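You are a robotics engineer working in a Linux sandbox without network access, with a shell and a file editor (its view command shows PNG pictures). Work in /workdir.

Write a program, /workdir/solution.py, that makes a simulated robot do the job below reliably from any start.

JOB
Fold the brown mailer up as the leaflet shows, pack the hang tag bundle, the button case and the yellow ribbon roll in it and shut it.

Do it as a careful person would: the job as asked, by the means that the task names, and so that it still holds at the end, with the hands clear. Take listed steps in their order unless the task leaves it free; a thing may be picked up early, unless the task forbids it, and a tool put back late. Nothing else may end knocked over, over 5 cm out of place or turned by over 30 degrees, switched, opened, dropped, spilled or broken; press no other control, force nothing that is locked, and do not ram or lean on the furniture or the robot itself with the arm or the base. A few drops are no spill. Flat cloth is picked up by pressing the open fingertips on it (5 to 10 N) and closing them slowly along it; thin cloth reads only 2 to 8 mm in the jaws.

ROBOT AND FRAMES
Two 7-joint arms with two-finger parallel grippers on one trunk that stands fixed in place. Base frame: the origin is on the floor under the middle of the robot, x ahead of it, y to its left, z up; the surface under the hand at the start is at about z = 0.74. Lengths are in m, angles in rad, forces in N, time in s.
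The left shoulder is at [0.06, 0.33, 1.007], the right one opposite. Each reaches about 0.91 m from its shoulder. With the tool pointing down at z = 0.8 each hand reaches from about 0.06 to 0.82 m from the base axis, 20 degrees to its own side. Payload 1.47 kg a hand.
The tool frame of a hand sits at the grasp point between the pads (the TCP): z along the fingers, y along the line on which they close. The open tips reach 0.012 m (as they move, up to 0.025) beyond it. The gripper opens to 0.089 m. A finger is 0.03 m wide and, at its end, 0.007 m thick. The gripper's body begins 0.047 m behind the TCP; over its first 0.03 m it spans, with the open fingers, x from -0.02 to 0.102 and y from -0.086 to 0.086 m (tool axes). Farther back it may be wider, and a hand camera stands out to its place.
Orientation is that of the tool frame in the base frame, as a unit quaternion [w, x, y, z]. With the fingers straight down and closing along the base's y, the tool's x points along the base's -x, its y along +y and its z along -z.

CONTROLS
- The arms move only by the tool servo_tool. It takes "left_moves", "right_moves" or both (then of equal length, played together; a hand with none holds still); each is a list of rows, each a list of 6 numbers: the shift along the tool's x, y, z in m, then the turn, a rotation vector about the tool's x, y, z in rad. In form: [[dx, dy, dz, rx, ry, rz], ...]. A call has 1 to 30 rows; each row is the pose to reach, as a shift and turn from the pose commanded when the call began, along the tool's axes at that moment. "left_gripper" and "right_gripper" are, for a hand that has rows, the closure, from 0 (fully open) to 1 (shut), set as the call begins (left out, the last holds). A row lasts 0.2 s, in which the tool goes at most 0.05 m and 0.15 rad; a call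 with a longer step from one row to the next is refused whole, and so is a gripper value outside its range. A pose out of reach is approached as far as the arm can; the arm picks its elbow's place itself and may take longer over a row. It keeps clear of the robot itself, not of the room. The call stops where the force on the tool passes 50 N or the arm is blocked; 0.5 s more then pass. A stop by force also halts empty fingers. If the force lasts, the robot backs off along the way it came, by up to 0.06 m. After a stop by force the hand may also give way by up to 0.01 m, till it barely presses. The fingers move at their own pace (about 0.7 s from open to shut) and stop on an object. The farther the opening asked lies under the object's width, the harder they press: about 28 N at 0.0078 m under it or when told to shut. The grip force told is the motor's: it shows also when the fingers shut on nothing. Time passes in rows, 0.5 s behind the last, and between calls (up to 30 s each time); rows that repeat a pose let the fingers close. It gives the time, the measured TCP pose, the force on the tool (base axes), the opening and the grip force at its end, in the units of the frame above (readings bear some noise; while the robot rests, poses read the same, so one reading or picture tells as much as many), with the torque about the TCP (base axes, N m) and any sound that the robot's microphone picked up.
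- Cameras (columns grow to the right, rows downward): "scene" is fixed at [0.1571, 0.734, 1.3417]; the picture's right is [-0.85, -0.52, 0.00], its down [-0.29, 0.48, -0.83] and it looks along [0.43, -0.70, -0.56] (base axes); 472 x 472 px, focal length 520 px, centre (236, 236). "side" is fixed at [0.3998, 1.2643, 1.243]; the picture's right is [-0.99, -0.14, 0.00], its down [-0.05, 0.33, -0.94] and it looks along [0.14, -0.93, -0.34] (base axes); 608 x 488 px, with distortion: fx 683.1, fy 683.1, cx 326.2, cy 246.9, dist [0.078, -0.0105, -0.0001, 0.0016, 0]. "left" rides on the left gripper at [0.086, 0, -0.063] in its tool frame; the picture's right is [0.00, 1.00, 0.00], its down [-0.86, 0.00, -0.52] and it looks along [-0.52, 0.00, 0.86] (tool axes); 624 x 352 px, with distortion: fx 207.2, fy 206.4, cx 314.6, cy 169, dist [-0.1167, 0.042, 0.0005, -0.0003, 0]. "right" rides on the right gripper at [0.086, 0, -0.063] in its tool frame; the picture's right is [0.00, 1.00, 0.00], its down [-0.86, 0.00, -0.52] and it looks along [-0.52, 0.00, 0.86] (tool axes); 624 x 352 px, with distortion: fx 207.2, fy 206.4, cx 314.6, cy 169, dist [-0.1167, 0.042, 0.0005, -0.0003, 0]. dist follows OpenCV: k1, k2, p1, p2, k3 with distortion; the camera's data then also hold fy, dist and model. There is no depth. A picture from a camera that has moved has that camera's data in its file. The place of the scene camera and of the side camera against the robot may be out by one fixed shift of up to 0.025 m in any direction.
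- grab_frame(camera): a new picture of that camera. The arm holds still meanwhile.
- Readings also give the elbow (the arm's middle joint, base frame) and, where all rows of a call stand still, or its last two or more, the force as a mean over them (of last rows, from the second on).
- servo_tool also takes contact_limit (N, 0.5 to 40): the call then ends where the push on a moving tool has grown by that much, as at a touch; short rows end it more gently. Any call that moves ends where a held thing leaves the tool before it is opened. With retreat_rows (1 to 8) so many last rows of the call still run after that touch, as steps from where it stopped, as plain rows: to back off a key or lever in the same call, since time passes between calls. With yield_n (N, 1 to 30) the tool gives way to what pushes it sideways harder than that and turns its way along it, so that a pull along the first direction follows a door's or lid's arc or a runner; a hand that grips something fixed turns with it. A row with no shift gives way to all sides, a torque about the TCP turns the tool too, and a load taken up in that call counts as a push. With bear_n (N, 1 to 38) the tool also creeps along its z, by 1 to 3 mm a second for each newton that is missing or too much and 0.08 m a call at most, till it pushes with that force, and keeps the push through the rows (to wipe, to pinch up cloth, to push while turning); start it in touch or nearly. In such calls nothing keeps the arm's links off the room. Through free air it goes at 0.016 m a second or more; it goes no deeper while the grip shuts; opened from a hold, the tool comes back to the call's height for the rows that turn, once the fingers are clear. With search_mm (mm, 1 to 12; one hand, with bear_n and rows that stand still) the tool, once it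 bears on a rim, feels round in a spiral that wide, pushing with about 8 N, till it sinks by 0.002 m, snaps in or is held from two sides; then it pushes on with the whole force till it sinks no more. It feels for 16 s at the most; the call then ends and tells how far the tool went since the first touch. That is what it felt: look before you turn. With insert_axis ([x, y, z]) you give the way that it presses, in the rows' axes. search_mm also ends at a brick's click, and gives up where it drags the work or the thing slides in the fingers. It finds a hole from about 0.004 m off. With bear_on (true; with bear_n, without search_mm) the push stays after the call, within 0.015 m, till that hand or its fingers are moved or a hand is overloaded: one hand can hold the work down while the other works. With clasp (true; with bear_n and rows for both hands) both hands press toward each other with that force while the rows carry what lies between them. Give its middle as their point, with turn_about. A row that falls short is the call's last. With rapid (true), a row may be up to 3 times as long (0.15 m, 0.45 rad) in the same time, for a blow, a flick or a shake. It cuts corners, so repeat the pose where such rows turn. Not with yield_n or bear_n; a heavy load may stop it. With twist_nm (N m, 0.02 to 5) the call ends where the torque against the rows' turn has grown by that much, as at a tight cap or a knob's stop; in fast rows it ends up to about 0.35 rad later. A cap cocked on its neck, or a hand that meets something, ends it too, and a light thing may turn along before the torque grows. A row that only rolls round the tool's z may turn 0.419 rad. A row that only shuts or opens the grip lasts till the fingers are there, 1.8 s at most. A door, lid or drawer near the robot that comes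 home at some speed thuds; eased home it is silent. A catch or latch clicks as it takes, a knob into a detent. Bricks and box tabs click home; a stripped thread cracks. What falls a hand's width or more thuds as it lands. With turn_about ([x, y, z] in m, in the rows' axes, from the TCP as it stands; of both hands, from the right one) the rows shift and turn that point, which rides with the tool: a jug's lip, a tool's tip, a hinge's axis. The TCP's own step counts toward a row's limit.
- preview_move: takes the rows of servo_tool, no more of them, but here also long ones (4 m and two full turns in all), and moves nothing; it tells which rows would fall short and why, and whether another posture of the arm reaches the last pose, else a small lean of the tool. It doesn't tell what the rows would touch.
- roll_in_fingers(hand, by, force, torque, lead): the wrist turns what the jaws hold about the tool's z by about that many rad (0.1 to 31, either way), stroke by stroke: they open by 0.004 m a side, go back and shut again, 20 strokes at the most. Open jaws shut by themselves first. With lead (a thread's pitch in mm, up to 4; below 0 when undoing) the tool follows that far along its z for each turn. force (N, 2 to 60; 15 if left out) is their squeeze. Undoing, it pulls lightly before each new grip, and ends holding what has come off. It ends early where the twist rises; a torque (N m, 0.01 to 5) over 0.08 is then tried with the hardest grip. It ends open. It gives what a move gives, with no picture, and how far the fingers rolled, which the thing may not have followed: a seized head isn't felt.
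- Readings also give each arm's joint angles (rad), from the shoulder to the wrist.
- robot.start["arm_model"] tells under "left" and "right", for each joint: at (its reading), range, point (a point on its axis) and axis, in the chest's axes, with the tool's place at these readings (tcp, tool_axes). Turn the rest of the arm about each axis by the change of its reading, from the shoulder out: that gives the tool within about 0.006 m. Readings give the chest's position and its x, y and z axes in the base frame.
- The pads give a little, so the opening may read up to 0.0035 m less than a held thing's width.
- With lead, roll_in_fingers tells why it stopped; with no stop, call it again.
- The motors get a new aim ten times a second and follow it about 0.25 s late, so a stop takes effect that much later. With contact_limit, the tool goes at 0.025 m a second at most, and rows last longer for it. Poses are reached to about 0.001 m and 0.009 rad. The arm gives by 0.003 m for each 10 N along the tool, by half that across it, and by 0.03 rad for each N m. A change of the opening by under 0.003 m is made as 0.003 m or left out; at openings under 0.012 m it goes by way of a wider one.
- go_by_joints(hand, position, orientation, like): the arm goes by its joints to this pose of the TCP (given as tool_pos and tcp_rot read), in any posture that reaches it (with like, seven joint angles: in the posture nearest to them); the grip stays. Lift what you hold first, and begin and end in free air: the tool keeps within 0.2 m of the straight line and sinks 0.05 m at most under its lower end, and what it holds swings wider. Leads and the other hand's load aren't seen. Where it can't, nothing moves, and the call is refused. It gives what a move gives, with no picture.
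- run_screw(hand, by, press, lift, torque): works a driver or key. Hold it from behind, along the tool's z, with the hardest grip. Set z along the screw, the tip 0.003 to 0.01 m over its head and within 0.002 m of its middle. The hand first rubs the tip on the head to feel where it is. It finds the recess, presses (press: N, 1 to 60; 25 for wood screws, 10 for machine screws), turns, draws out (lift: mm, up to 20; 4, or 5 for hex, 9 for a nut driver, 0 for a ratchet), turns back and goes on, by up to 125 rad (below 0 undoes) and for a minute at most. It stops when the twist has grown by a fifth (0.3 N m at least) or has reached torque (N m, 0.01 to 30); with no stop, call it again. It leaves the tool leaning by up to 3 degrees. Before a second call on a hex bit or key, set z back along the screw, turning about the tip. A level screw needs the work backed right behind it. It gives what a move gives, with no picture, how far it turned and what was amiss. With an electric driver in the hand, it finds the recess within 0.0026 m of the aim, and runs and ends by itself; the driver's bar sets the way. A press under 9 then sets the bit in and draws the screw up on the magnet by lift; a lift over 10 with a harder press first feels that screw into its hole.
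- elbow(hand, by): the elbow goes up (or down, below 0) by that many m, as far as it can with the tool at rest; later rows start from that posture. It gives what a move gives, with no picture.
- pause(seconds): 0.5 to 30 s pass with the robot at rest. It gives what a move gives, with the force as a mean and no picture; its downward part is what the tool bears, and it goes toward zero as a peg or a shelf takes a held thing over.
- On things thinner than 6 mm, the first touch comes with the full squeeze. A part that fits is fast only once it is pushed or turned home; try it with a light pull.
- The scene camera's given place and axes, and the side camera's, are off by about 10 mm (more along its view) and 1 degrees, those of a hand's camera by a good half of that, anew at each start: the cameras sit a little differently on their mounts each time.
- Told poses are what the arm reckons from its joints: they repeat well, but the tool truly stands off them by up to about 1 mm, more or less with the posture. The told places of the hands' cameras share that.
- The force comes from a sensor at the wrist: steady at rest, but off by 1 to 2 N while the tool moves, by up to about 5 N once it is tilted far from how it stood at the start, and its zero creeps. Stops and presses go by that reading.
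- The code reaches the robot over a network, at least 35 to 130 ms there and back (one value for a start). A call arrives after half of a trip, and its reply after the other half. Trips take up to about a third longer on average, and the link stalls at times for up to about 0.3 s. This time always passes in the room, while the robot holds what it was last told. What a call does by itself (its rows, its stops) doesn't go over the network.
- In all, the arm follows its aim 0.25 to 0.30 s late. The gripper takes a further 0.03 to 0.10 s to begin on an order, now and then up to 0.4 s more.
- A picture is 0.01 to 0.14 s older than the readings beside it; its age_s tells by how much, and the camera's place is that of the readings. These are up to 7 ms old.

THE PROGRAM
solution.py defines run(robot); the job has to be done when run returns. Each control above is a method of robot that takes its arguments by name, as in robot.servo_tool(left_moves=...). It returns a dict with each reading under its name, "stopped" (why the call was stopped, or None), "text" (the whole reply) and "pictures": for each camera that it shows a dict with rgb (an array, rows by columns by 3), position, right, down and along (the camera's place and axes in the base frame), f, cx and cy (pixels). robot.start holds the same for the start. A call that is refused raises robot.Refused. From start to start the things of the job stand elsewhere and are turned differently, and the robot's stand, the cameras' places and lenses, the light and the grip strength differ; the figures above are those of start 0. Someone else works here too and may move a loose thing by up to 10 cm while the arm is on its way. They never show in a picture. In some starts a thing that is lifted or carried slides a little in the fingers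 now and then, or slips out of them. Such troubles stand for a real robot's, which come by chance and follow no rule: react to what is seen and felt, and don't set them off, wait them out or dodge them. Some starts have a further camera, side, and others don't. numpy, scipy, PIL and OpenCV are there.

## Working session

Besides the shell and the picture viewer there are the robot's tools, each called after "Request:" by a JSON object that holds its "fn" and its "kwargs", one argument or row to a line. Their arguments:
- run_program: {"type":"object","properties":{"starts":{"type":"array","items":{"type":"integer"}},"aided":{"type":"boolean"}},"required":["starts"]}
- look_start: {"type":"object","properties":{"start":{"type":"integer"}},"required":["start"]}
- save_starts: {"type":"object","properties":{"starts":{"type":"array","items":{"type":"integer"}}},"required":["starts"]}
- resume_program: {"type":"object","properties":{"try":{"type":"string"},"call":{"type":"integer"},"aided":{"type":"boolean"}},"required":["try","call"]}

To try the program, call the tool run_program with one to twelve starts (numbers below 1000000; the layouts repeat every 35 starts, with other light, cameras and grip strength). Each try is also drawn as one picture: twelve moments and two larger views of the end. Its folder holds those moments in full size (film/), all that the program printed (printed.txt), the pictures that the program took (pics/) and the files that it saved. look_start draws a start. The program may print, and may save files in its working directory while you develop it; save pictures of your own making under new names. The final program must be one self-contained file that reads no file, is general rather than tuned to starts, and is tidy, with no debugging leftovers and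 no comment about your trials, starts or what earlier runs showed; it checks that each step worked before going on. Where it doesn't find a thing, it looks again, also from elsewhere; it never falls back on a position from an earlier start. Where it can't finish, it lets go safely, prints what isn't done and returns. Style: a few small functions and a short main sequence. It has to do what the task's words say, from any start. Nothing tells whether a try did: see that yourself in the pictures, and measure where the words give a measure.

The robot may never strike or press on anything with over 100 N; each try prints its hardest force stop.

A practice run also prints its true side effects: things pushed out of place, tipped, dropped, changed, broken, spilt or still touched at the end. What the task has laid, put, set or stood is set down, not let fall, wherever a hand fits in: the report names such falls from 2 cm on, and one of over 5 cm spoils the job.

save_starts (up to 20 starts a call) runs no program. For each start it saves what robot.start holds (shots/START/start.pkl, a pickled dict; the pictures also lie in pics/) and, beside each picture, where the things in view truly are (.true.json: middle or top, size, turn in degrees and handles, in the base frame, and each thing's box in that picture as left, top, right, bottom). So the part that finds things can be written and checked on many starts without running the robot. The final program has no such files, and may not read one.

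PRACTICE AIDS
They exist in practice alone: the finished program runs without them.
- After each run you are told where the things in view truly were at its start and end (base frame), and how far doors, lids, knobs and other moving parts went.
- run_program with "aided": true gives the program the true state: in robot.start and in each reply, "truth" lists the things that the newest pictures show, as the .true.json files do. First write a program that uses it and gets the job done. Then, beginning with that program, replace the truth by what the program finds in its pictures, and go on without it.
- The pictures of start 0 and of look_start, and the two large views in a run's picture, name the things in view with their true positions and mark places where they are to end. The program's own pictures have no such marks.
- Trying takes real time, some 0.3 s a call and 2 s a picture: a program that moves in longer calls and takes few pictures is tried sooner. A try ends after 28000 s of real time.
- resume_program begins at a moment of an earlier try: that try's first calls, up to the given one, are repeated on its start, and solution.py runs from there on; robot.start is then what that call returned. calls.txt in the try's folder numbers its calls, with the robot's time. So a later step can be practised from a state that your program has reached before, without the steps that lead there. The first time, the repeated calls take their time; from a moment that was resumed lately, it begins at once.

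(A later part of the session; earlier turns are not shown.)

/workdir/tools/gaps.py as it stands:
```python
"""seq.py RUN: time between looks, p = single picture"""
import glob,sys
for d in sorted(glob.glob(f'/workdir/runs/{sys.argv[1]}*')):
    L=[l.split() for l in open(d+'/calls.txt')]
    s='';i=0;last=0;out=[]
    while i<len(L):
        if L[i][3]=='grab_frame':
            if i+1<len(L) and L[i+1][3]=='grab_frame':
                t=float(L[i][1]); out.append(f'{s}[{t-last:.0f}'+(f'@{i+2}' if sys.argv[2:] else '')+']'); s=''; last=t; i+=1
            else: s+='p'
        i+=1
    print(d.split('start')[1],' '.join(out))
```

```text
truly, at the end (base frame, m): brown mailer middle [0.504, 0.021, 0.741], turned -89.0 degrees; hang tag bundle middle [0.503, 0.02, 0.751], turned -178.0 degrees; brown mailer inside top [0.508, 0.021, 0.743], turned -89.0 degrees; button case middle [0.512, 0.02, 0.767], turned -179.0 degrees; yellow ribbon roll middle [0.505, 0.02, 0.784], turned 48.0 degrees; brown mailer left wall top middle [0.503, 0.111, 0.804], turned to 94.9 degrees (shut 90.0, open 0.0); brown mailer right wall top middle [0.505, -0.069, 0.804], turned to 92.0 degrees (shut 90.0, open 0.0); brown mailer left lid wing middle [0.503, 0.104, 0.78], turned to 88.0 degrees (shut 90.0, open 0.0); brown mailer right lid wing middle [0.505, -0.062, 0.78], turned to 89.0 degrees (shut 90.0, open 0.0); brown mailer lid middle [0.504, 0.021, 0.803], turned to 90.2 degrees (shut 90.0, open 0.0); brown mailer left outer wall middle [0.503, 0.114, 0.773], turned to 89.6 degrees (shut 90.0, open 0.0); brown mailer right outer wall middle [0.505, -0.073, 0.773], turned to 89.6 degrees (shut 90.0, open 0.0); brown mailer left inner wall middle [0.503, 0.108, 0.773], turned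 to 85.5 degrees (shut 90.0, open 0.0); brown mailer right inner wall middle [0.505, -0.066, 0.773], turned to 87.3 degrees (shut 90.0, open 0.0); brown mailer left front ear middle [0.47, 0.111, 0.772], turned to 89.5 degrees (shut 90.0, open 0.0); brown mailer right front ear middle [0.472, -0.07, 0.772], turned to 89.5 degrees (shut 90.0, open 0.0)
truly, parts that move: brown mailer left front ear turns from 90 (shut) to 0 (open) degrees: -0 at the start, -4.8 to 152.7 on the way, 89.5 at the end; brown mailer front wall turns from 90 (shut) to 0 (open) degrees: 0 at the start, 0 to 137.1 on the way, 89.2 at the end; brown mailer left outer wall turns from 90 (shut) to 0 (open) degrees: -0 at the start, -0.1 to 90.4 on the way, 89.6 at the end; brown mailer right lid wing turns from 90 (shut) to 0 (open) degrees: 0 at the start, -0.3 to 93.9 on the way, 89 at the end; brown mailer tuck flap turns from 90 (shut) to 0 (open) degrees: -0 at the start, -0.5 to 114.3 on the way, 89.4 at the end; brown mailer left wall top turns from 90 (shut) to 0 (open) degrees: 0 at the start, -0.5 to 99.4 on the way, 94.9 at the end; brown mailer left inner wall turns from 90 (shut) to 0 (open) degrees: 0 at the start, 0 to 107.8 on the way, 85.5 at the end; brown mailer left back ear turns from 90 (shut) to 0 (open) degrees: 0 at the start, -1.1 to 148.3 on the way, 89.5 at the end
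The mailer is folded, packed and shut.

start 2911: the program ran to its end; ended at 1111 s after 471 calls; force stops 0; side effects: none; picture: runs/085_start2911/film.png
truly, at the start (base frame, m): brown mailer middle [0.547, 0.14, 0.741], turned 163.0 degrees; hang tag bundle middle [0.343, -0.192, 0.748], turned -73.0 degrees; brown mailer inside top [0.546, 0.136, 0.743], turned 163.0 degrees; button case middle [0.548, 0.436, 0.748], turned -148.0 degrees; yellow ribbon roll middle [0.562, -0.33, 0.748], turned 95.0 degrees; brown mailer tuck flap middle [0.469, -0.113, 0.741], turned to -0.0 degrees (shut 90.0, open 0.0); brown mailer lid middle [0.494, -0.031, 0.741], turned to -0.0 degrees (shut 90.0, open 0.0); brown mailer right lid wing middle [0.393, -0.001, 0.741], turned to 0.0 degrees (shut 90.0, open 0.0); brown mailer right front ear middle [0.463, 0.26, 0.741], turned to -0.0 degrees (shut 90.0, open 0.0); brown mailer left lid wing middle [0.594, -0.063, 0.741], turned to 0.0 degrees (shut 90.0, open 0.0); brown mailer back wall middle [0.52, 0.053, 0.741], turned to -0.0 degrees (shut 90.0, open 0.0); brown mailer right outer wall middle [0.428, 0.177, 0.741], turned to -0.0 degrees (shut 90.0, open 0.0); brown mailer right wall top middle [0.395, 0.187, 0.741], turned to 0.0 degrees (shut 90.0, open 0.0); brown mailer front wall middle [0.574, 0.226, 0.741], turned to 0.0 degrees (shut 90.0, open 0.0); brown mailer right inner wall middle [0.362, 0.197, 0.741], turned to 0.0 degrees (shut 90.0, open 0.0); brown mailer right back ear middle [0.41, 0.089, 0.741], turned to 0.0 degrees (shut 90.0, open 0.0)
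truly, at the end (base frame, m): brown mailer middle [0.497, 0.024, 0.741], turned -89.0 degrees; hang tag bundle middle [0.511, 0.024, 0.751], turned 1.0 degrees; brown mailer inside top [0.501, 0.024, 0.743], turned -89.0 degrees; button case middle [0.506, 0.023, 0.767], turned 2.0 degrees; yellow ribbon roll middle [0.504, 0.024, 0.784], turned -126.0 degrees; brown mailer left wall top middle [0.496, 0.115, 0.804], turned to 93.7 degrees (shut 90.0, open 0.0); brown mailer right wall top middle [0.498, -0.066, 0.804], turned to 91.7 degrees (shut 90.0, open 0.0); brown mailer left lid wing middle [0.496, 0.107, 0.779], turned to 89.0 degrees (shut 90.0, open 0.0); brown mailer right lid wing middle [0.498, -0.058, 0.779], turned to 89.0 degrees (shut 90.0, open 0.0); brown mailer lid middle [0.497, 0.024, 0.803], turned to 90.6 degrees (shut 90.0, open 0.0); brown mailer left outer wall middle [0.496, 0.118, 0.773], turned to 89.6 degrees (shut 90.0, open 0.0); brown mailer right outer wall middle [0.498, -0.069, 0.773], turned to 89.6 degrees (shut 90.0, open 0.0); brown mailer left inner wall middle [0.496, 0.111, 0.773], turned to 85.7 degrees (shut 90.0, open 0.0); brown mailer right inner wall middle [0.498, -0.062, 0.773], turned to 87.6 degrees (shut 90.0, open 0.0); brown mailer left front ear middle [0.463, 0.114, 0.772], turned to 89.5 degrees (shut 90.0, open 0.0); brown mailer right front ear middle [0.465, -0.066, 0.772], turned to 89.5 degrees (shut 90.0, open 0.0)
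truly, parts that move: brown mailer tuck flap turns from 90 (shut) to 0 (open) degrees: -0 at the start, -0.5 to 114.1 on the way, 89.1 at the end; brown mailer lid turns from 90 (shut) to 0 (open) degrees: -0 at the start, -13.7 to 90.6 on the way, 90.6 at the end; brown mailer right lid wing turns from 90 (shut) to 0 (open) degrees: 0 at the start, -0.3 to 93.9 on the way, 89 at the end; brown mailer right front ear turns from 90 (shut) to 0 (open) degrees: -0 at the start, -5.6 to 144.8 on the way, 89.5 at the end; brown mailer left lid wing turns from 90 (shut) to 0 (open) degrees: 0 at the start, 0 to 93.5 on the way, 89 at the end; brown mailer back wall turns from 90 (shut) to 0 (open) degrees: -0 at the start, -0.7 to 91.6 on the way, 91.1 at the end; brown mailer right outer wall turns from 90 (shut) to 0 (open) degrees: -0 at the start, -0 to 90.4 on the way, 89.6 at the end; brown mailer right wall top turns from 90 (shut) to 0 (open) degrees: 0 at the start, -0.6 to 95.4 on the way, 91.7 at the end
The mailer is folded, packed and shut.

start 2948: the program ran to its end; ended at 966 s after 415 calls; force stops 0; side effects: none; picture: runs/085_start2948/film.png
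truly, at the start (base frame, m): brown mailer middle [0.445, 0.094, 0.741], turned -72.0 degrees; hang tag bundle middle [0.573, -0.177, 0.748], turned 56.0 degrees; brown mailer inside top [0.449, 0.095, 0.743], turned -72.0 degrees; button case middle [0.484, 0.356, 0.748], turned 85.0 degrees; yellow ribbon roll middle [0.41, -0.174, 0.748], turned -130.0 degrees; brown mailer right inner wall middle [0.505, -0.091, 0.741], turned to 0.0 degrees (shut 90.0, open 0.0); brown mailer right wall top middle [0.495, -0.058, 0.741], turned to 0.0 degrees (shut 90.0, open 0.0); brown mailer right front ear middle [0.397, -0.044, 0.741], turned to -0.0 degrees (shut 90.0, open 0.0); brown mailer right outer wall middle [0.484, -0.025, 0.741], turned to -0.0 degrees (shut 90.0, open 0.0); brown mailer left wall top middle [0.396, 0.246, 0.741], turned to 0.0 degrees (shut 90.0, open 0.0); brown mailer left inner wall middle [0.385, 0.278, 0.741], turned to 0.0 degrees (shut 90.0, open 0.0); brown mailer left outer wall middle [0.406, 0.213, 0.741], turned to -0.0 degrees (shut 90.0, open 0.0); brown mailer left front ear middle [0.324, 0.177, 0.741], turned to -0.0 degrees (shut 90.0, open 0.0); brown mailer left back ear middle [0.494, 0.232, 0.741], turned to 0.0 degrees (shut 90.0, open 0.0); brown mailer right back ear middle [0.566, 0.011, 0.741], turned to 0.0 degrees (shut 90.0, open 0.0); brown mailer front wall middle [0.359, 0.066, 0.741], turned to 0.0 degrees (shut 90.0, open 0.0)
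truly, at the end (base frame, m): brown mailer middle [0.502, 0.022, 0.741], turned -89.0 degrees; hang tag bundle middle [0.503, 0.022, 0.751], turned -178.0 degrees; brown mailer inside top [0.506, 0.022, 0.743], turned -89.0 degrees; button case middle [0.513, 0.022, 0.767], turned 2.0 degrees; yellow ribbon roll middle [0.507, 0.023, 0.784], turned -38.0 degrees; brown mailer right wall top middle [0.504, -0.068, 0.804], turned to 93.5 degrees (shut 90.0, open 0.0); brown mailer left wall top middle [0.499, 0.112, 0.804], turned to 93.6 degrees (shut 90.0, open 0.0); brown mailer right lid wing middle [0.504, -0.061, 0.78], turned to 89.0 degrees (shut 90.0, open 0.0); brown mailer left lid wing middle [0.5, 0.104, 0.78], turned to 89.0 degrees (shut 90.0, open 0.0); brown mailer lid middle [0.502, 0.022, 0.803], turned to 90.1 degrees (shut 90.0, open 0.0); brown mailer right outer wall middle [0.504, -0.072, 0.773], turned to 89.6 degrees (shut 90.0, open 0.0); brown mailer left outer wall middle [0.499, 0.115, 0.773], turned to 89.6 degrees (shut 90.0, open 0.0); brown mailer right inner wall middle [0.504, -0.065, 0.773], turned to 85.8 degrees (shut 90.0, open 0.0); brown mailer left inner wall middle [0.499, 0.108, 0.773], turned to 85.8 degrees (shut 90.0, open 0.0); brown mailer right front ear middle [0.471, -0.069, 0.772], turned to 89.5 degrees (shut 90.0, open 0.0); brown mailer left front ear middle [0.466, 0.111, 0.772], turned to 89.5 degrees (shut 90.0, open 0.0)
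truly, parts that move: brown mailer right inner wall turns from 90 (shut) to 0 (open) degrees: 0 at the start, 0 to 107.7 on the way, 85.8 at the end; brown mailer right wall top turns from 90 (shut) to 0 (open) degrees: 0 at the start, -0.6 to 94.9 on the way, 93.5 at the end; brown mailer right front ear turns from 90 (shut) to 0 (open) degrees: -0 at the start, -4.2 to 146.7 on the way, 89.5 at the end; brown mailer right outer wall turns from 90 (shut) to 0 (open) degrees: -0 at the start, -0 to 90.4 on the way, 89.6 at the end; brown mailer left wall top turns from 90 (shut) to 0 (open) degrees: 0 at the start, -0.4 to 99.5 on the way, 93.6 at the end; brown mailer left inner wall turns from 90 (shut) to 0 (open) degrees: 0 at the start, 0 to 109.7 on the way, 85.8 at the end; brown mailer left outer wall turns from 90 (shut) to 0 (open) degrees: -0 at the start, -0.1 to 90.4 on the way, 89.6 at the end; brown mailer left front ear turns from 90 (shut) to 0 (open) degrees: -0 at the start, -4.2 to 151.5 on the way, 89.5 at the end
The mailer is folded, packed and shut.

start 2985: the program ran to its end; ended at 979 s after 424 calls; force stops 0; side effects: none; picture: runs/085_start2985/film.png
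truly, at the start (base frame, m): brown mailer middle [0.486, 0.106, 0.741], turned -145.0 degrees; hang tag bundle middle [0.392, -0.208, 0.748], turned 58.0 degrees; brown mailer inside top [0.488, 0.103, 0.743], turned -145.0 degrees; button case middle [0.629, 0.381, 0.748], turned 16.0 degrees; yellow ribbon roll middle [0.579, -0.248, 0.748], turned -105.0 degrees; brown mailer right lid wing middle [0.504, -0.101, 0.741], turned to 0.0 degrees (shut 90.0, open 0.0); brown mailer right back ear middle [0.442, -0.033, 0.741], turned to 0.0 degrees (shut 90.0, open 0.0); brown mailer front wall middle [0.434, 0.18, 0.741], turned to 0.0 degrees (shut 90.0, open 0.0); brown mailer right wall top middle [0.355, 0.014, 0.741], turned to 0.0 degrees (shut 90.0, open 0.0); brown mailer lid middle [0.589, -0.04, 0.741], turned to -0.0 degrees (shut 90.0, open 0.0); brown mailer right outer wall middle [0.384, 0.034, 0.741], turned to -0.0 degrees (shut 90.0, open 0.0); brown mailer right inner wall middle [0.327, -0.006, 0.741], turned to 0.0 degrees (shut 90.0, open 0.0); brown mailer back wall middle [0.538, 0.032, 0.741], turned to -0.0 degrees (shut 90.0, open 0.0); brown mailer right front ear middle [0.339, 0.112, 0.741], turned to -0.0 degrees (shut 90.0, open 0.0); brown mailer left front ear middle [0.529, 0.246, 0.741], turned to -0.0 degrees (shut 90.0, open 0.0); brown mailer tuck flap middle [0.639, -0.11, 0.741], turned to -0.0 degrees (shut 90.0, open 0.0)
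truly, at the end (base frame, m): brown mailer middle [0.513, 0.019, 0.741], turned -90.0 degrees; hang tag bundle middle [0.511, 0.019, 0.751], turned -179.0 degrees; brown mailer inside top [0.517, 0.019, 0.743], turned -90.0 degrees; button case middle [0.522, 0.018, 0.767], turned 180.0 degrees; yellow ribbon roll middle [0.516, 0.018, 0.784], turned -30.0 degrees; brown mailer right wall top middle [0.512, -0.071, 0.805], turned to 87.2 degrees (shut 90.0, open 0.0); brown mailer left wall top middle [0.514, 0.109, 0.804], turned to 94.9 degrees (shut 90.0, open 0.0); brown mailer right lid wing middle [0.513, -0.063, 0.779], turned to 89.0 degrees (shut 90.0, open 0.0); brown mailer left lid wing middle [0.514, 0.102, 0.779], turned to 88.0 degrees (shut 90.0, open 0.0); brown mailer lid middle [0.513, 0.019, 0.802], turned to 90.9 degrees (shut 90.0, open 0.0); brown mailer right outer wall middle [0.512, -0.074, 0.773], turned to 89.6 degrees (shut 90.0, open 0.0); brown mailer right inner wall middle [0.512, -0.067, 0.774], turned to 92.2 degrees (shut 90.0, open 0.0); brown mailer left outer wall middle [0.514, 0.113, 0.773], turned to 89.6 degrees (shut 90.0, open 0.0); brown mailer left inner wall middle [0.514, 0.106, 0.773], turned to 85.4 degrees (shut 90.0, open 0.0); brown mailer right front ear middle [0.479, -0.071, 0.772], turned to 89.5 degrees (shut 90.0, open 0.0); brown mailer left front ear middle [0.48, 0.11, 0.772], turned to 89.5 degrees (shut 90.0, open 0.0)
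truly, parts that move: brown mailer right lid wing turns from 90 (shut) to 0 (open) degrees: 0 at the start, -0.1 to 94 on the way, 89 at the end; brown mailer right back ear turns from 90 (shut) to 0 (open) degrees: 0 at the start, -3.9 to 146.3 on the way, 89.5 at the end; brown mailer front wall turns from 90 (shut) to 0 (open) degrees: 0 at the start, 0 to 136.8 on the way, 89.2 at the end; brown mailer right wall top turns from 90 (shut) to 0 (open) degrees: 0 at the start, -0.5 to 94.2 on the way, 87.2 at the end; brown mailer lid turns from 90 (shut) to 0 (open) degrees: -0 at the start, -11.8 to 90.9 on the way, 90.9 at the end; brown mailer right outer wall turns from 90 (shut) to 0 (open) degrees: -0 at the start, -0 to 90.5 on the way, 89.6 at the end; brown mailer right inner wall turns from 90 (shut) to 0 (open) degrees: 0 at the start, 0 to 109.8 on the way, 92.2 at the end; brown mailer back wall turns from 90 (shut) to 0 (open) degrees: -0 at the start, -0.6 to 91.7 on the way, 91.2 at the end
The mailer is folded, packed and shut.

start 3022: the program ran to its end; ended at 1039 s after 428 calls; force stops 0; side effects: none; picture: runs/085_start3022/film.png
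truly, at the start (base frame, m): brown mailer middle [0.466, -0.038, 0.741], turned -8.0 degrees; hang tag bundle middle [0.463, -0.349, 0.748], turned 164.0 degrees; brown mailer inside top [0.467, -0.034, 0.743], turned -8.0 degrees; button case middle [0.449, 0.399, 0.748], turned 137.0 degrees; yellow ribbon roll middle [0.599, -0.257, 0.748], turned 157.0 degrees; brown mailer lid middle [0.49, 0.14, 0.741], turned to -0.0 degrees (shut 90.0, open 0.0); brown mailer left lid wing middle [0.386, 0.155, 0.741], turned to 0.0 degrees (shut 90.0, open 0.0); brown mailer back wall middle [0.478, 0.052, 0.741], turned to -0.0 degrees (shut 90.0, open 0.0); brown mailer left back ear middle [0.363, 0.066, 0.741], turned to 0.0 degrees (shut 90.0, open 0.0); brown mailer tuck flap middle [0.502, 0.224, 0.741], turned to -0.0 degrees (shut 90.0, open 0.0); brown mailer right lid wing middle [0.595, 0.126, 0.741], turned to 0.0 degrees (shut 90.0, open 0.0); brown mailer right back ear middle [0.593, 0.035, 0.741], turned to 0.0 degrees (shut 90.0, open 0.0); brown mailer left outer wall middle [0.342, -0.021, 0.741], turned to -0.0 degrees (shut 90.0, open 0.0); brown mailer left wall top middle [0.308, -0.016, 0.741], turned to -0.0 degrees (shut 90.0, open 0.0); brown mailer left inner wall middle [0.274, -0.012, 0.741], turned to -0.0 degrees (shut 90.0, open 0.0); brown mailer front wall middle [0.454, -0.127, 0.741], turned to 0.0 degrees (shut 90.0, open 0.0)
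truly, at the end (base frame, m): brown mailer middle [0.507, 0.02, 0.741], turned -88.0 degrees; hang tag bundle middle [0.517, 0.021, 0.751], turned 2.0 degrees; brown mailer inside top [0.511, 0.02, 0.743], turned -88.0 degrees; button case middle [0.517, 0.02, 0.767], turned 2.0 degrees; yellow ribbon roll middle [0.513, 0.021, 0.784], turned -115.0 degrees; brown mailer right wall top middle [0.511, -0.07, 0.804], turned to 91.8 degrees (shut 90.0, open 0.0); brown mailer left wall top middle [0.504, 0.11, 0.804], turned to 93.9 degrees (shut 90.0, open 0.0); brown mailer left lid wing middle [0.505, 0.102, 0.78], turned to 89.0 degrees (shut 90.0, open 0.0); brown mailer right lid wing middle [0.51, -0.062, 0.78], turned to 88.9 degrees (shut 90.0, open 0.0); brown mailer lid middle [0.508, 0.02, 0.803], turned to 89.9 degrees (shut 90.0, open 0.0); brown mailer left outer wall middle [0.504, 0.113, 0.773], turned to 89.6 degrees (shut 90.0, open 0.0); brown mailer right outer wall middle [0.511, -0.073, 0.773], turned to 89.6 degrees (shut 90.0, open 0.0); brown mailer right inner wall middle [0.511, -0.066, 0.773], turned to 87.6 degrees (shut 90.0, open 0.0); brown mailer left inner wall middle [0.504, 0.106, 0.773], turned to 85.4 degrees (shut 90.0, open 0.0); brown mailer right front ear middle [0.478, -0.071, 0.772], turned to 89.5 degrees (shut 90.0, open 0.0); brown mailer left back ear middle [0.536, 0.111, 0.771], turned to 89.5 degrees (shut 90.0, open 0.0)
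truly, parts that move: brown mailer lid turns from 90 (shut) to 0 (open) degrees: -0 at the start, -13.4 to 89.9 on the way, 89.9 at the end; brown mailer left lid wing turns from 90 (shut) to 0 (open) degrees: 0 at the start, 0 to 92.4 on the way, 89 at the end; brown mailer back wall turns from 90 (shut) to 0 (open) degrees: -0 at the start, -0.8 to 91.8 on the way, 91.2 at the end; brown mailer left back ear turns from 90 (shut) to 0 (open) degrees: 0 at the start, -1.2 to 146.3 on the way, 89.5 at the end; brown mailer tuck flap turns from 90 (shut) to 0 (open) degrees: -0 at the start, -0.2 to 114 on the way, 89.7 at the end; brown mailer right lid wing turns from 90 (shut) to 0 (open) degrees: 0 at the start, -0.7 to 91.8 on the way, 88.9 at the end; brown mailer right back ear turns from 90 (shut) to 0 (open) degrees: 0 at the start, -3.9 to 146.4 on the way, 89.5 at the end; brown mailer left outer wall turns from 90 (shut) to 0 (open) degrees: -0 at the start, -0.1 to 90.4 on the way, 89.6 at the end
The mailer is folded, packed and shut.

start 3070: the program ran to its end; ended at 1057 s after 443 calls; force stops 0; side effects: none; picture: runs/085_start3070/film.png
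truly, at the start (base frame, m): brown mailer middle [0.439, -0.095, 0.741], turned -43.0 degrees; hang tag bundle middle [0.418, -0.414, 0.748], turned -71.0 degrees; brown mailer inside top [0.442, -0.092, 0.743], turned -43.0 degrees; button case middle [0.519, 0.268, 0.748], turned 125.0 degrees; yellow ribbon roll middle [0.707, -0.244, 0.748], turned 105.0 degrees; brown mailer left lid wing middle [0.484, 0.109, 0.741], turned to 0.0 degrees (shut 90.0, open 0.0); brown mailer left back ear middle [0.414, 0.05, 0.741], turned to 0.0 degrees (shut 90.0, open 0.0); brown mailer lid middle [0.561, 0.037, 0.741], turned to -0.0 degrees (shut 90.0, open 0.0); brown mailer back wall middle [0.501, -0.028, 0.741], turned to -0.0 degrees (shut 90.0, open 0.0); brown mailer left outer wall middle [0.347, -0.01, 0.741], turned to -0.0 degrees (shut 90.0, open 0.0); brown mailer left wall top middle [0.322, 0.014, 0.741], turned to -0.0 degrees (shut 90.0, open 0.0); brown mailer tuck flap middle [0.618, 0.1, 0.741], turned to -0.0 degrees (shut 90.0, open 0.0); brown mailer left inner wall middle [0.296, 0.037, 0.741], turned to 0.0 degrees (shut 90.0, open 0.0); brown mailer right front ear middle [0.464, -0.239, 0.741], turned to -0.0 degrees (shut 90.0, open 0.0); brown mailer right lid wing middle [0.639, -0.033, 0.741], turned to 0.0 degrees (shut 90.0, open 0.0); brown mailer right back ear middle [0.585, -0.108, 0.741], turned to 0.0 degrees (shut 90.0, open 0.0)
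truly, at the end (base frame, m): brown mailer middle [0.515, 0.014, 0.741], turned -91.0 degrees; hang tag bundle middle [0.524, 0.014, 0.751], turned -1.0 degrees; brown mailer inside top [0.519, 0.014, 0.743], turned -91.0 degrees; button case middle [0.527, 0.013, 0.767], turned 0.0 degrees; yellow ribbon roll middle [0.522, 0.014, 0.784], turned -162.0 degrees; brown mailer right wall top middle [0.514, -0.076, 0.804], turned to 91.2 degrees (shut 90.0, open 0.0); brown mailer left wall top middle [0.517, 0.104, 0.804], turned to 94.9 degrees (shut 90.0, open 0.0); brown mailer right lid wing middle [0.514, -0.068, 0.779], turned to 89.0 degrees (shut 90.0, open 0.0); brown mailer left lid wing middle [0.517, 0.097, 0.779], turned to 88.0 degrees (shut 90.0, open 0.0); brown mailer lid middle [0.515, 0.014, 0.803], turned to 90.5 degrees (shut 90.0, open 0.0); brown mailer right outer wall middle [0.513, -0.079, 0.773], turned to 89.6 degrees (shut 90.0, open 0.0); brown mailer left outer wall middle [0.517, 0.108, 0.773], turned to 89.6 degrees (shut 90.0, open 0.0); brown mailer right inner wall middle [0.514, -0.072, 0.773], turned to 88.2 degrees (shut 90.0, open 0.0); brown mailer left inner wall middle [0.517, 0.101, 0.773], turned to 85.4 degrees (shut 90.0, open 0.0); brown mailer right front ear middle [0.48, -0.075, 0.772], turned to 89.5 degrees (shut 90.0, open 0.0); brown mailer right back ear middle [0.546, -0.077, 0.771], turned to 89.5 degrees (shut 90.0, open 0.0)
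truly, parts that move: brown mailer left lid wing turns from 90 (shut) to 0 (open) degrees: 0 at the start, -0.1 to 93.9 on the way, 88 at the end; brown mailer left back ear turns from 90 (shut) to 0 (open) degrees: 0 at the start, -1.2 to 150.5 on the way, 89.5 at the end; brown mailer lid turns from 90 (shut) to 0 (open) degrees: -0 at the start, -12.6 to 90.5 on the way, 90.5 at the end; brown mailer back wall turns from 90 (shut) to 0 (open) degrees: -0 at the start, -0.7 to 91.2 on the way, 91.2 at the end; brown mailer left outer wall turns from 90 (shut) to 0 (open) degrees: -0 at the start, -0.2 to 90.4 on the way, 89.6 at the end; brown mailer left wall top turns from 90 (shut) to 0 (open) degrees: -0 at the start, -0.5 to 99.5 on the way, 94.9 at the end; brown mailer tuck flap turns from 90 (shut) to 0 (open) degrees: -0 at the start, -0.3 to 113.6 on the way, 89.1 at the end; brown mailer left inner wall turns from 90 (shut) to 0 (open) degrees: 0 at the start, 0 to 108.3 on the way, 85.4 at the end
The mailer is folded, packed and shut.

start 3107: the program ran to its end; ended at 1015 s after 449 calls; force stops 0; side effects: none; picture: runs/085_start3107/film.png
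truly, at the start (base frame, m): brown mailer middle [0.443, 0.021, 0.741], turned -62.0 degrees; hang tag bundle middle [0.536, -0.345, 0.748], turned 51.0 degrees; brown mailer inside top [0.447, 0.023, 0.743], turned -62.0 degrees; button case middle [0.598, 0.29, 0.748], turned -30.0 degrees; yellow ribbon roll middle [0.735, -0.193, 0.748], turned 65.0 degrees; brown mailer left back ear middle [0.468, 0.166, 0.741], turned to 0.0 degrees (shut 90.0, open 0.0); brown mailer back wall middle [0.524, 0.063, 0.741], turned to -0.0 degrees (shut 90.0, open 0.0); brown mailer left outer wall middle [0.385, 0.132, 0.741], turned to -0.0 degrees (shut 90.0, open 0.0); brown mailer left lid wing middle [0.554, 0.198, 0.741], turned to 0.0 degrees (shut 90.0, open 0.0); brown mailer left wall top middle [0.369, 0.163, 0.741], turned to 0.0 degrees (shut 90.0, open 0.0); brown mailer lid middle [0.602, 0.105, 0.741], turned to -0.0 degrees (shut 90.0, open 0.0); brown mailer left inner wall middle [0.353, 0.193, 0.741], turned to 0.0 degrees (shut 90.0, open 0.0); brown mailer left front ear middle [0.31, 0.083, 0.741], turned to -0.0 degrees (shut 90.0, open 0.0); brown mailer right front ear middle [0.418, -0.123, 0.741], turned to -0.0 degrees (shut 90.0, open 0.0); brown mailer front wall middle [0.363, -0.021, 0.741], turned to 0.0 degrees (shut 90.0, open 0.0); brown mailer right back ear middle [0.576, -0.04, 0.741], turned to 0.0 degrees (shut 90.0, open 0.0)
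truly, at the end (base frame, m): brown mailer middle [0.503, 0.021, 0.741], turned -91.0 degrees; hang tag bundle middle [0.505, 0.021, 0.751], turned 180.0 degrees; brown mailer inside top [0.507, 0.021, 0.743], turned -91.0 degrees; button case middle [0.512, 0.022, 0.767], turned 180.0 degrees; yellow ribbon roll middle [0.509, 0.023, 0.784], turned 157.0 degrees; brown mailer left wall top middle [0.504, 0.111, 0.804], turned to 93.8 degrees (shut 90.0, open 0.0); brown mailer right wall top middle [0.502, -0.069, 0.804], turned to 92.0 degrees (shut 90.0, open 0.0); brown mailer left lid wing middle [0.505, 0.104, 0.779], turned to 89.0 degrees (shut 90.0, open 0.0); brown mailer right lid wing middle [0.502, -0.061, 0.779], turned to 89.0 degrees (shut 90.0, open 0.0); brown mailer lid middle [0.503, 0.021, 0.803], turned to 90.6 degrees (shut 90.0, open 0.0); brown mailer left outer wall middle [0.504, 0.115, 0.773], turned to 89.6 degrees (shut 90.0, open 0.0); brown mailer right outer wall middle [0.502, -0.072, 0.773], turned to 89.6 degrees (shut 90.0, open 0.0); brown mailer left inner wall middle [0.504, 0.108, 0.773], turned to 85.5 degrees (shut 90.0, open 0.0); brown mailer right inner wall middle [0.502, -0.065, 0.773], turned to 87.3 degrees (shut 90.0, open 0.0); brown mailer left front ear middle [0.471, 0.112, 0.772], turned to 89.5 degrees (shut 90.0, open 0.0); brown mailer right front ear middle [0.469, -0.068, 0.772], turned to 89.5 degrees (shut 90.0, open 0.0)
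truly, parts that move: brown mailer left back ear turns from 90 (shut) to 0 (open) degrees: 0 at the start, -1.2 to 147.5 on the way, 89.5 at the end; brown mailer back wall turns from 90 (shut) to 0 (open) degrees: -0 at the start, -0.6 to 91.5 on the way, 91.2 at the end; brown mailer left outer wall turns from 90 (shut) to 0 (open) degrees: -0 at the start, -0.6 to 90.4 on the way, 89.6 at the end; brown mailer left lid wing turns from 90 (shut) to 0 (open) degrees: 0 at the start, 0 to 93.9 on the way, 89 at the end; brown mailer left wall top turns from 90 (shut) to 0 (open) degrees: 0 at the start, -0.5 to 99.5 on the way, 93.8 at the end; brown mailer lid turns from 90 (shut) to 0 (open) degrees: -0 at the start, -12.4 to 90.6 on the way, 90.6 at the end; brown mailer left inner wall turns from 90 (shut) to 0 (open) degrees: 0 at the start, 0 to 108.9 on the way, 85.5 at the end; brown mailer left front ear turns from 90 (shut) to 0 (open) degrees: -0 at the start, -5.5 to 146.3 on the way, 89.5 at the end
The mailer is folded, packed and shut.

start 3144: the program ran to its end; ended at 927 s after 395 calls; force stops 0; side effects: none; picture: runs/085_start3144/film.png
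truly, at the start (base frame, m): brown mailer middle [0.452, 0.135, 0.741], turned -91.0 degrees; hang tag bundle middle [0.478, -0.151, 0.748], turned -161.0 degrees; brown mailer inside top [0.456, 0.135, 0.743], turned -91.0 degrees; button case middle [0.526, 0.523, 0.748], turned 87.0 degrees; yellow ribbon roll middle [0.696, -0.222, 0.748], turned -161.0 degrees; brown mailer right inner wall middle [0.449, -0.059, 0.741], turned to 0.0 degrees (shut 90.0, open 0.0); brown mailer left inner wall middle [0.455, 0.329, 0.741], turned to 0.0 degrees (shut 90.0, open 0.0); brown mailer left wall top middle [0.455, 0.295, 0.741], turned to 0.0 degrees (shut 90.0, open 0.0); brown mailer right wall top middle [0.45, -0.025, 0.741], turned to 0.0 degrees (shut 90.0, open 0.0); brown mailer left outer wall middle [0.454, 0.26, 0.741], turned to -0.0 degrees (shut 90.0, open 0.0); brown mailer left back ear middle [0.543, 0.25, 0.741], turned to 0.0 degrees (shut 90.0, open 0.0); brown mailer right outer wall middle [0.45, 0.01, 0.741], turned to -0.0 degrees (shut 90.0, open 0.0); brown mailer right back ear middle [0.539, 0.018, 0.741], turned to 0.0 degrees (shut 90.0, open 0.0); brown mailer right front ear middle [0.361, 0.02, 0.741], turned to -0.0 degrees (shut 90.0, open 0.0); brown mailer left front ear middle [0.365, 0.253, 0.741], turned to -0.0 degrees (shut 90.0, open 0.0); brown mailer left lid wing middle [0.634, 0.238, 0.741], turned to 0.0 degrees (shut 90.0, open 0.0)
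truly, at the end (base frame, m): brown mailer middle [0.517, 0.024, 0.741], turned -89.0 degrees; hang tag bundle middle [0.526, 0.023, 0.751], turned 2.0 degrees; brown mailer inside top [0.521, 0.024, 0.743], turned -89.0 degrees; button case middle [0.529, 0.023, 0.767], turned 3.0 degrees; yellow ribbon roll middle [0.521, 0.023, 0.784], turned -68.0 degrees; brown mailer right wall top middle [0.519, -0.066, 0.804], turned to 90.7 degrees (shut 90.0, open 0.0); brown mailer left wall top middle [0.515, 0.114, 0.804], turned to 94.8 degrees (shut 90.0, open 0.0); brown mailer right lid wing middle [0.519, -0.059, 0.779], turned to 89.0 degrees (shut 90.0, open 0.0); brown mailer left lid wing middle [0.515, 0.107, 0.779], turned to 88.0 degrees (shut 90.0, open 0.0); brown mailer lid middle [0.517, 0.024, 0.803], turned to 90.5 degrees (shut 90.0, open 0.0); brown mailer right outer wall middle [0.519, -0.07, 0.773], turned to 89.6 degrees (shut 90.0, open 0.0); brown mailer left outer wall middle [0.515, 0.117, 0.773], turned to 89.6 degrees (shut 90.0, open 0.0); brown mailer right inner wall middle [0.519, -0.063, 0.773], turned to 88.7 degrees (shut 90.0, open 0.0); brown mailer left inner wall middle [0.515, 0.111, 0.773], turned to 85.4 degrees (shut 90.0, open 0.0); brown mailer right front ear middle [0.486, -0.067, 0.772], turned to 89.5 degrees (shut 90.0, open 0.0); brown mailer left front ear middle [0.482, 0.113, 0.772], turned to 89.5 degrees (shut 90.0, open 0.0)
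truly, parts that move: brown mailer right inner wall turns from 90 (shut) to 0 (open) degrees: 0 at the start, 0 to 109.3 on the way, 88.7 at the end; brown mailer left inner wall turns from 90 (shut) to 0 (open) degrees: 0 at the start, 0 to 107 on the way, 85.4 at the end; brown mailer left wall top turns from 90 (shut) to 0 (open) degrees: 0 at the start, -0.4 to 99.4 on the way, 94.8 at the end; brown mailer right wall top turns from 90 (shut) to 0 (open) degrees: 0 at the start, -0.5 to 94.7 on the way, 90.7 at the end; brown mailer left outer wall turns from 90 (shut) to 0 (open) degrees: -0 at the start, -0.1 to 90.4 on the way, 89.6 at the end; brown mailer left back ear turns from 90 (shut) to 0 (open) degrees: 0 at the start, -1.2 to 148.5 on the way, 89.5 at the end; brown mailer right outer wall turns from 90 (shut) to 0 (open) degrees: -0 at the start, -0 to 90.4 on the way, 89.6 at the end; brown mailer right back ear turns from 90 (shut) to 0 (open) degrees: 0 at the start, -3.6 to 148.1 on the way, 89.5 at the end
The mailer is folded, packed and shut.

start 3181: the program ran to its end; ended at 954 s after 411 calls; force stops 0; side effects: none; picture: runs/085_start3181/film.png
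truly, at the start (base frame, m): brown mailer middle [0.481, 0.101, 0.741], turned -94.0 degrees; hang tag bundle middle [0.752, -0.129, 0.748], turned -26.0 degrees; brown mailer inside top [0.485, 0.101, 0.743], turned -94.0 degrees; button case middle [0.706, 0.387, 0.748], turned 120.0 degrees; yellow ribbon roll middle [0.556, -0.293, 0.748], turned 100.0 degrees; brown mailer left front ear middle [0.399, 0.223, 0.741], turned to -0.0 degrees (shut 90.0, open 0.0); brown mailer left outer wall middle [0.488, 0.226, 0.741], turned to -0.0 degrees (shut 90.0, open 0.0); brown mailer left wall top middle [0.49, 0.261, 0.741], turned to 0.0 degrees (shut 90.0, open 0.0); brown mailer left inner wall middle [0.493, 0.295, 0.741], turned to 0.0 degrees (shut 90.0, open 0.0); brown mailer right inner wall middle [0.469, -0.092, 0.741], turned to 0.0 degrees (shut 90.0, open 0.0); brown mailer front wall middle [0.39, 0.107, 0.741], turned to 0.0 degrees (shut 90.0, open 0.0); brown mailer right wall top middle [0.471, -0.058, 0.741], turned to 0.0 degrees (shut 90.0, open 0.0); brown mailer right outer wall middle [0.473, -0.023, 0.741], turned to -0.0 degrees (shut 90.0, open 0.0); brown mailer left back ear middle [0.577, 0.212, 0.741], turned to 0.0 degrees (shut 90.0, open 0.0); brown mailer right front ear middle [0.384, -0.009, 0.741], turned to -0.0 degrees (shut 90.0, open 0.0); brown mailer back wall middle [0.571, 0.096, 0.741], turned to -0.0 degrees (shut 90.0, open 0.0)
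truly, at the end (base frame, m): brown mailer middle [0.509, 0.021, 0.741], turned -89.0 degrees; hang tag bundle middle [0.508, 0.019, 0.751], turned -179.0 degrees; brown mailer inside top [0.513, 0.021, 0.743], turned -89.0 degrees; button case middle [0.521, 0.019, 0.767], turned 1.0 degrees; yellow ribbon roll middle [0.51, 0.019, 0.784], turned 176.0 degrees; brown mailer right wall top middle [0.511, -0.069, 0.804], turned to 92.1 degrees (shut 90.0, open 0.0); brown mailer left wall top middle [0.507, 0.111, 0.804], turned to 94.8 degrees (shut 90.0, open 0.0); brown mailer right lid wing middle [0.511, -0.062, 0.779], turned to 89.0 degrees (shut 90.0, open 0.0); brown mailer left lid wing middle [0.508, 0.104, 0.779], turned to 88.1 degrees (shut 90.0, open 0.0); brown mailer lid middle [0.509, 0.021, 0.802], turned to 91.1 degrees (shut 90.0, open 0.0); brown mailer right outer wall middle [0.511, -0.073, 0.773], turned to 89.6 degrees (shut 90.0, open 0.0); brown mailer left outer wall middle [0.507, 0.114, 0.773], turned to 89.6 degrees (shut 90.0, open 0.0); brown mailer right inner wall middle [0.511, -0.066, 0.773], turned to 87.3 degrees (shut 90.0, open 0.0); brown mailer left inner wall middle [0.507, 0.108, 0.773], turned to 85.4 degrees (shut 90.0, open 0.0); brown mailer right front ear middle [0.478, -0.07, 0.772], turned to 89.5 degrees (shut 90.0, open 0.0); brown mailer left front ear middle [0.474, 0.11, 0.772], turned to 89.5 degrees (shut 90.0, open 0.0)
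truly, parts that move: brown mailer left front ear turns from 90 (shut) to 0 (open) degrees: -0 at the start, -5.1 to 146 on the way, 89.5 at the end; brown mailer left outer wall turns from 90 (shut) to 0 (open) degrees: -0 at the start, -0.1 to 90.4 on the way, 89.6 at the end; brown mailer left wall top turns from 90 (shut) to 0 (open) degrees: 0 at the start, -0.4 to 99.5 on the way, 94.8 at the end; brown mailer left inner wall turns from 90 (shut) to 0 (open) degrees: 0 at the start, 0 to 107.6 on the way, 85.4 at the end; brown mailer right inner wall turns from 90 (shut) to 0 (open) degrees: 0 at the start, 0 to 108.9 on the way, 87.3 at the end; brown mailer front wall turns from 90 (shut) to 0 (open) degrees: 0 at the start, -0.1 to 137.3 on the way, 89.2 at the end; brown mailer right wall top turns from 90 (shut) to 0 (open) degrees: 0 at the start, -0.6 to 95 on the way, 92.1 at the end; brown mailer right outer wall turns from 90 (shut) to 0 (open) degrees: -0 at the start, -0 to 90.5 on the way, 89.6 at the end
The mailer is folded, packed and shut.

start 3218: the program ran to its end; ended at 1034 s after 436 calls; force stops 0; side effects: none; picture: runs/085_start3218/film.png
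truly, at the start (base frame, m): brown mailer middle [0.428, -0.004, 0.741], turned -92.0 degrees; hang tag bundle middle [0.49, -0.325, 0.748], turned -37.0 degrees; brown mailer inside top [0.432, -0.005, 0.743], turned -92.0 degrees; button case middle [0.498, 0.416, 0.748], turned 152.0 degrees; yellow ribbon roll middle [0.59, -0.217, 0.748], turned -40.0 degrees; brown mailer right wall top middle [0.421, -0.164, 0.741], turned to 0.0 degrees (shut 90.0, open 0.0); brown mailer right inner wall middle [0.42, -0.198, 0.741], turned to 0.0 degrees (shut 90.0, open 0.0); brown mailer right outer wall middle [0.423, -0.129, 0.741], turned to -0.0 degrees (shut 90.0, open 0.0); brown mailer right back ear middle [0.512, -0.124, 0.741], turned to 0.0 degrees (shut 90.0, open 0.0); brown mailer left wall top middle [0.434, 0.155, 0.741], turned to 0.0 degrees (shut 90.0, open 0.0); brown mailer left inner wall middle [0.435, 0.19, 0.741], turned to 0.0 degrees (shut 90.0, open 0.0); brown mailer right front ear middle [0.334, -0.117, 0.741], turned to -0.0 degrees (shut 90.0, open 0.0); brown mailer left outer wall middle [0.433, 0.12, 0.741], turned to -0.0 degrees (shut 90.0, open 0.0); brown mailer left front ear middle [0.343, 0.115, 0.741], turned to -0.0 degrees (shut 90.0, open 0.0); brown mailer left back ear middle [0.521, 0.108, 0.741], turned to 0.0 degrees (shut 90.0, open 0.0); brown mailer right lid wing middle [0.603, -0.117, 0.741], turned to 0.0 degrees (shut 90.0, open 0.0)
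truly, at the end (base frame, m): brown mailer middle [0.503, 0.023, 0.741], turned -87.0 degrees; hang tag bundle middle [0.5, 0.022, 0.751], turned -177.0 degrees; brown mailer inside top [0.507, 0.023, 0.743], turned -87.0 degrees; button case middle [0.51, 0.022, 0.767], turned 1.0 degrees; yellow ribbon roll middle [0.506, 0.022, 0.784], turned 37.0 degrees; brown mailer left wall top middle [0.499, 0.113, 0.804], turned to 94.8 degrees (shut 90.0, open 0.0); brown mailer right wall top middle [0.508, -0.067, 0.805], turned to 89.9 degrees (shut 90.0, open 0.0); brown mailer left lid wing middle [0.5, 0.106, 0.78], turned to 88.0 degrees (shut 90.0, open 0.0); brown mailer right lid wing middle [0.508, -0.059, 0.78], turned to 89.0 degrees (shut 90.0, open 0.0); brown mailer lid middle [0.504, 0.023, 0.803], turned to 90.3 degrees (shut 90.0, open 0.0); brown mailer left outer wall middle [0.499, 0.116, 0.773], turned to 89.6 degrees (shut 90.0, open 0.0); brown mailer right outer wall middle [0.508, -0.071, 0.773], turned to 89.6 degrees (shut 90.0, open 0.0); brown mailer left inner wall middle [0.499, 0.11, 0.773], turned to 85.4 degrees (shut 90.0, open 0.0); brown mailer right inner wall middle [0.508, -0.063, 0.774], turned to 89.4 degrees (shut 90.0, open 0.0); brown mailer left back ear middle [0.531, 0.114, 0.771], turned to 89.5 degrees (shut 90.0, open 0.0); brown mailer right front ear middle [0.475, -0.069, 0.772], turned to 89.5 degrees (shut 90.0, open 0.0)
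truly, parts that move: brown mailer right wall top turns from 90 (shut) to 0 (open) degrees: 0 at the start, -0.5 to 91.8 on the way, 89.9 at the end; brown mailer right inner wall turns from 90 (shut) to 0 (open) degrees: 0 at the start, 0 to 110 on the way, 89.4 at the end; brown mailer right outer wall turns from 90 (shut) to 0 (open) degrees: -0 at the start, -0 to 90.5 on the way, 89.6 at the end; brown mailer right back ear turns from 90 (shut) to 0 (open) degrees: 0 at the start, -3.7 to 143.6 on the way, 89.5 at the end; brown mailer left wall top turns from 90 (shut) to 0 (open) degrees: 0 at the start, -0.5 to 99.5 on the way, 94.8 at the end; brown mailer left inner wall turns from 90 (shut) to 0 (open) degrees: 0 at the start, 0 to 108 on the way, 85.4 at the end; brown mailer right front ear turns from 90 (shut) to 0 (open) degrees: -0 at the start, -4.6 to 146 on the way, 89.5 at the end; brown mailer left outer wall turns from 90 (shut) to 0 (open) degrees: -0 at the start, -0.2 to 90.4 on the way, 89.6 at the end
The mailer is folded, packed and shut.
```

```bash
cd /workdir; python3 tools/gaps.py 085 x; python3 - <<'E'
import glob,cv2,numpy as np
ims=[]
for d in sorted(glob.glob('runs/085_start*')):
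    f=sorted(glob.glob(d+'/film/*.png'))[-1]
    im=cv2.resize(cv2.imread(f),(400,400))
    cv2.putText(im,d[-4:],(5,390),0,0.8,(0,0,255),2); ims.append(im)
cv2.imwrite('view/ends085.png',np.vstack([np.hstack(ims[i:i+4]) for i in (0,4,8)]))
E
```

```text
2800 [4@4] [13@9] ppppppppp[109@64] [31@77] [36@91] [42@108] [45@124] [49@142] [16@151] [59@174] [64@197] [112@248] [36@263] [82@298] pp[44@318] pp[48@338] pp[45@358] p[25@373] ppp[52@398] pp[45@418] [4@421] [37@436] [81@468] [52@486]
2837 [3@4] [14@10] pppppp[62@44] [26@56] [35@70] [40@87] [42@103] [46@120] [16@129] [61@152] [62@175] [112@226] [36@241] [79@276] pp[43@296] pp[44@316] pp[47@337] [7@342] [39@358] [78@390] [52@408]
2874 [4@4] [14@10] pppppp[71@47] [33@61] [35@75] [41@92] [43@108] [47@125] [17@134] [63@157] [60@180] [90@217] [35@232] [85@268] pp[43@287] pp[46@307] pp[45@327] [7@331] [41@347] [84@380] [53@398]
2911 [4@4] [13@9] pppppp[76@48] [44@64] [26@76] [36@90] [41@107] [46@123] [47@140] [18@149] [62@172] [61@195] [88@232] [36@247] [82@283] pp[42@302] pp[45@322] pp[46@343] p[30@359] ppp[51@384] pp[43@403] [4@406] [38@421] [79@453] [52@471]
2948 [3@4] [15@10] ppppppppp[104@64] [26@76] [34@90] [44@108] [43@124] [48@141] [16@150] [60@173] [62@196] [87@234] [36@249] [79@284] pp[42@304] pp[44@324] pp[44@344] [6@348] [39@364] [81@397] [52@415]
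2985 [3@4] [15@10] ppppppppp[94@61] [33@75] [35@89] [40@106] [43@122] [46@139] [17@148] [59@171] [60@194] [110@245] [32@259] [84@294] pp[42@313] pp[45@333] pp[43@353] [6@357] [40@373] [80@406] [51@424]
3022 [3@4] [13@10] ppppppppp[96@60] [33@74] [36@88] [42@105] [47@121] [48@138] [19@147] [66@170] [66@194] [120@245] [36@260] [86@296] pp[48@317] pp[47@337] pp[47@357] [5@361] [39@377] [84@410] [55@428]
3070 [3@4] [15@10] pppppppppppp[132@79] [28@91] [36@105] [45@123] [46@139] [48@156] [21@165] [61@188] [63@211] [91@250] [33@264] [42@281] [87@317] pp[43@336] pp[46@356] pp[44@375] [4@378] [37@393] [80@425] [52@443]
3107 [3@4] [14@10] ppppppppp[101@64] [22@75] [34@89] [41@106] [42@122] [47@139] [16@148] [59@171] [62@194] [84@232] [36@247] [81@282] pp[32@300] pppppp[67@339] pp[44@359] pp[44@379] [5@383] [40@399] [85@431] [52@449]
3144 [8@4] [14@10] pppppp[68@45] [28@57] [34@71] [40@88] [43@104] [47@121] [16@130] [61@153] [60@176] [86@213] [35@228] [80@263] pp[46@284] pp[44@304] pp[44@324] [5@328] [39@344] [79@377] [51@395]
3181 [3@4] [14@10] ppppppppp[96@62] [25@73] [35@87] [40@104] [43@120] [48@137] [16@146] [60@169] [61@192] [87@229] [35@244] [80@280] pp[44@300] pp[44@320] pp[44@340] [6@344] [40@360] [81@393] [51@411]
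3218 [3@4] [15@10] ppppppppp[90@59] [27@71] [36@85] [42@102] [44@118] [48@135] [19@144] [62@167] [64@191] [111@241] [36@255] [85@291] pp[45@311] pp[46@331] pp[28@344] pp[49@365] [6@369] [40@385] [84@418] [53@436]
```

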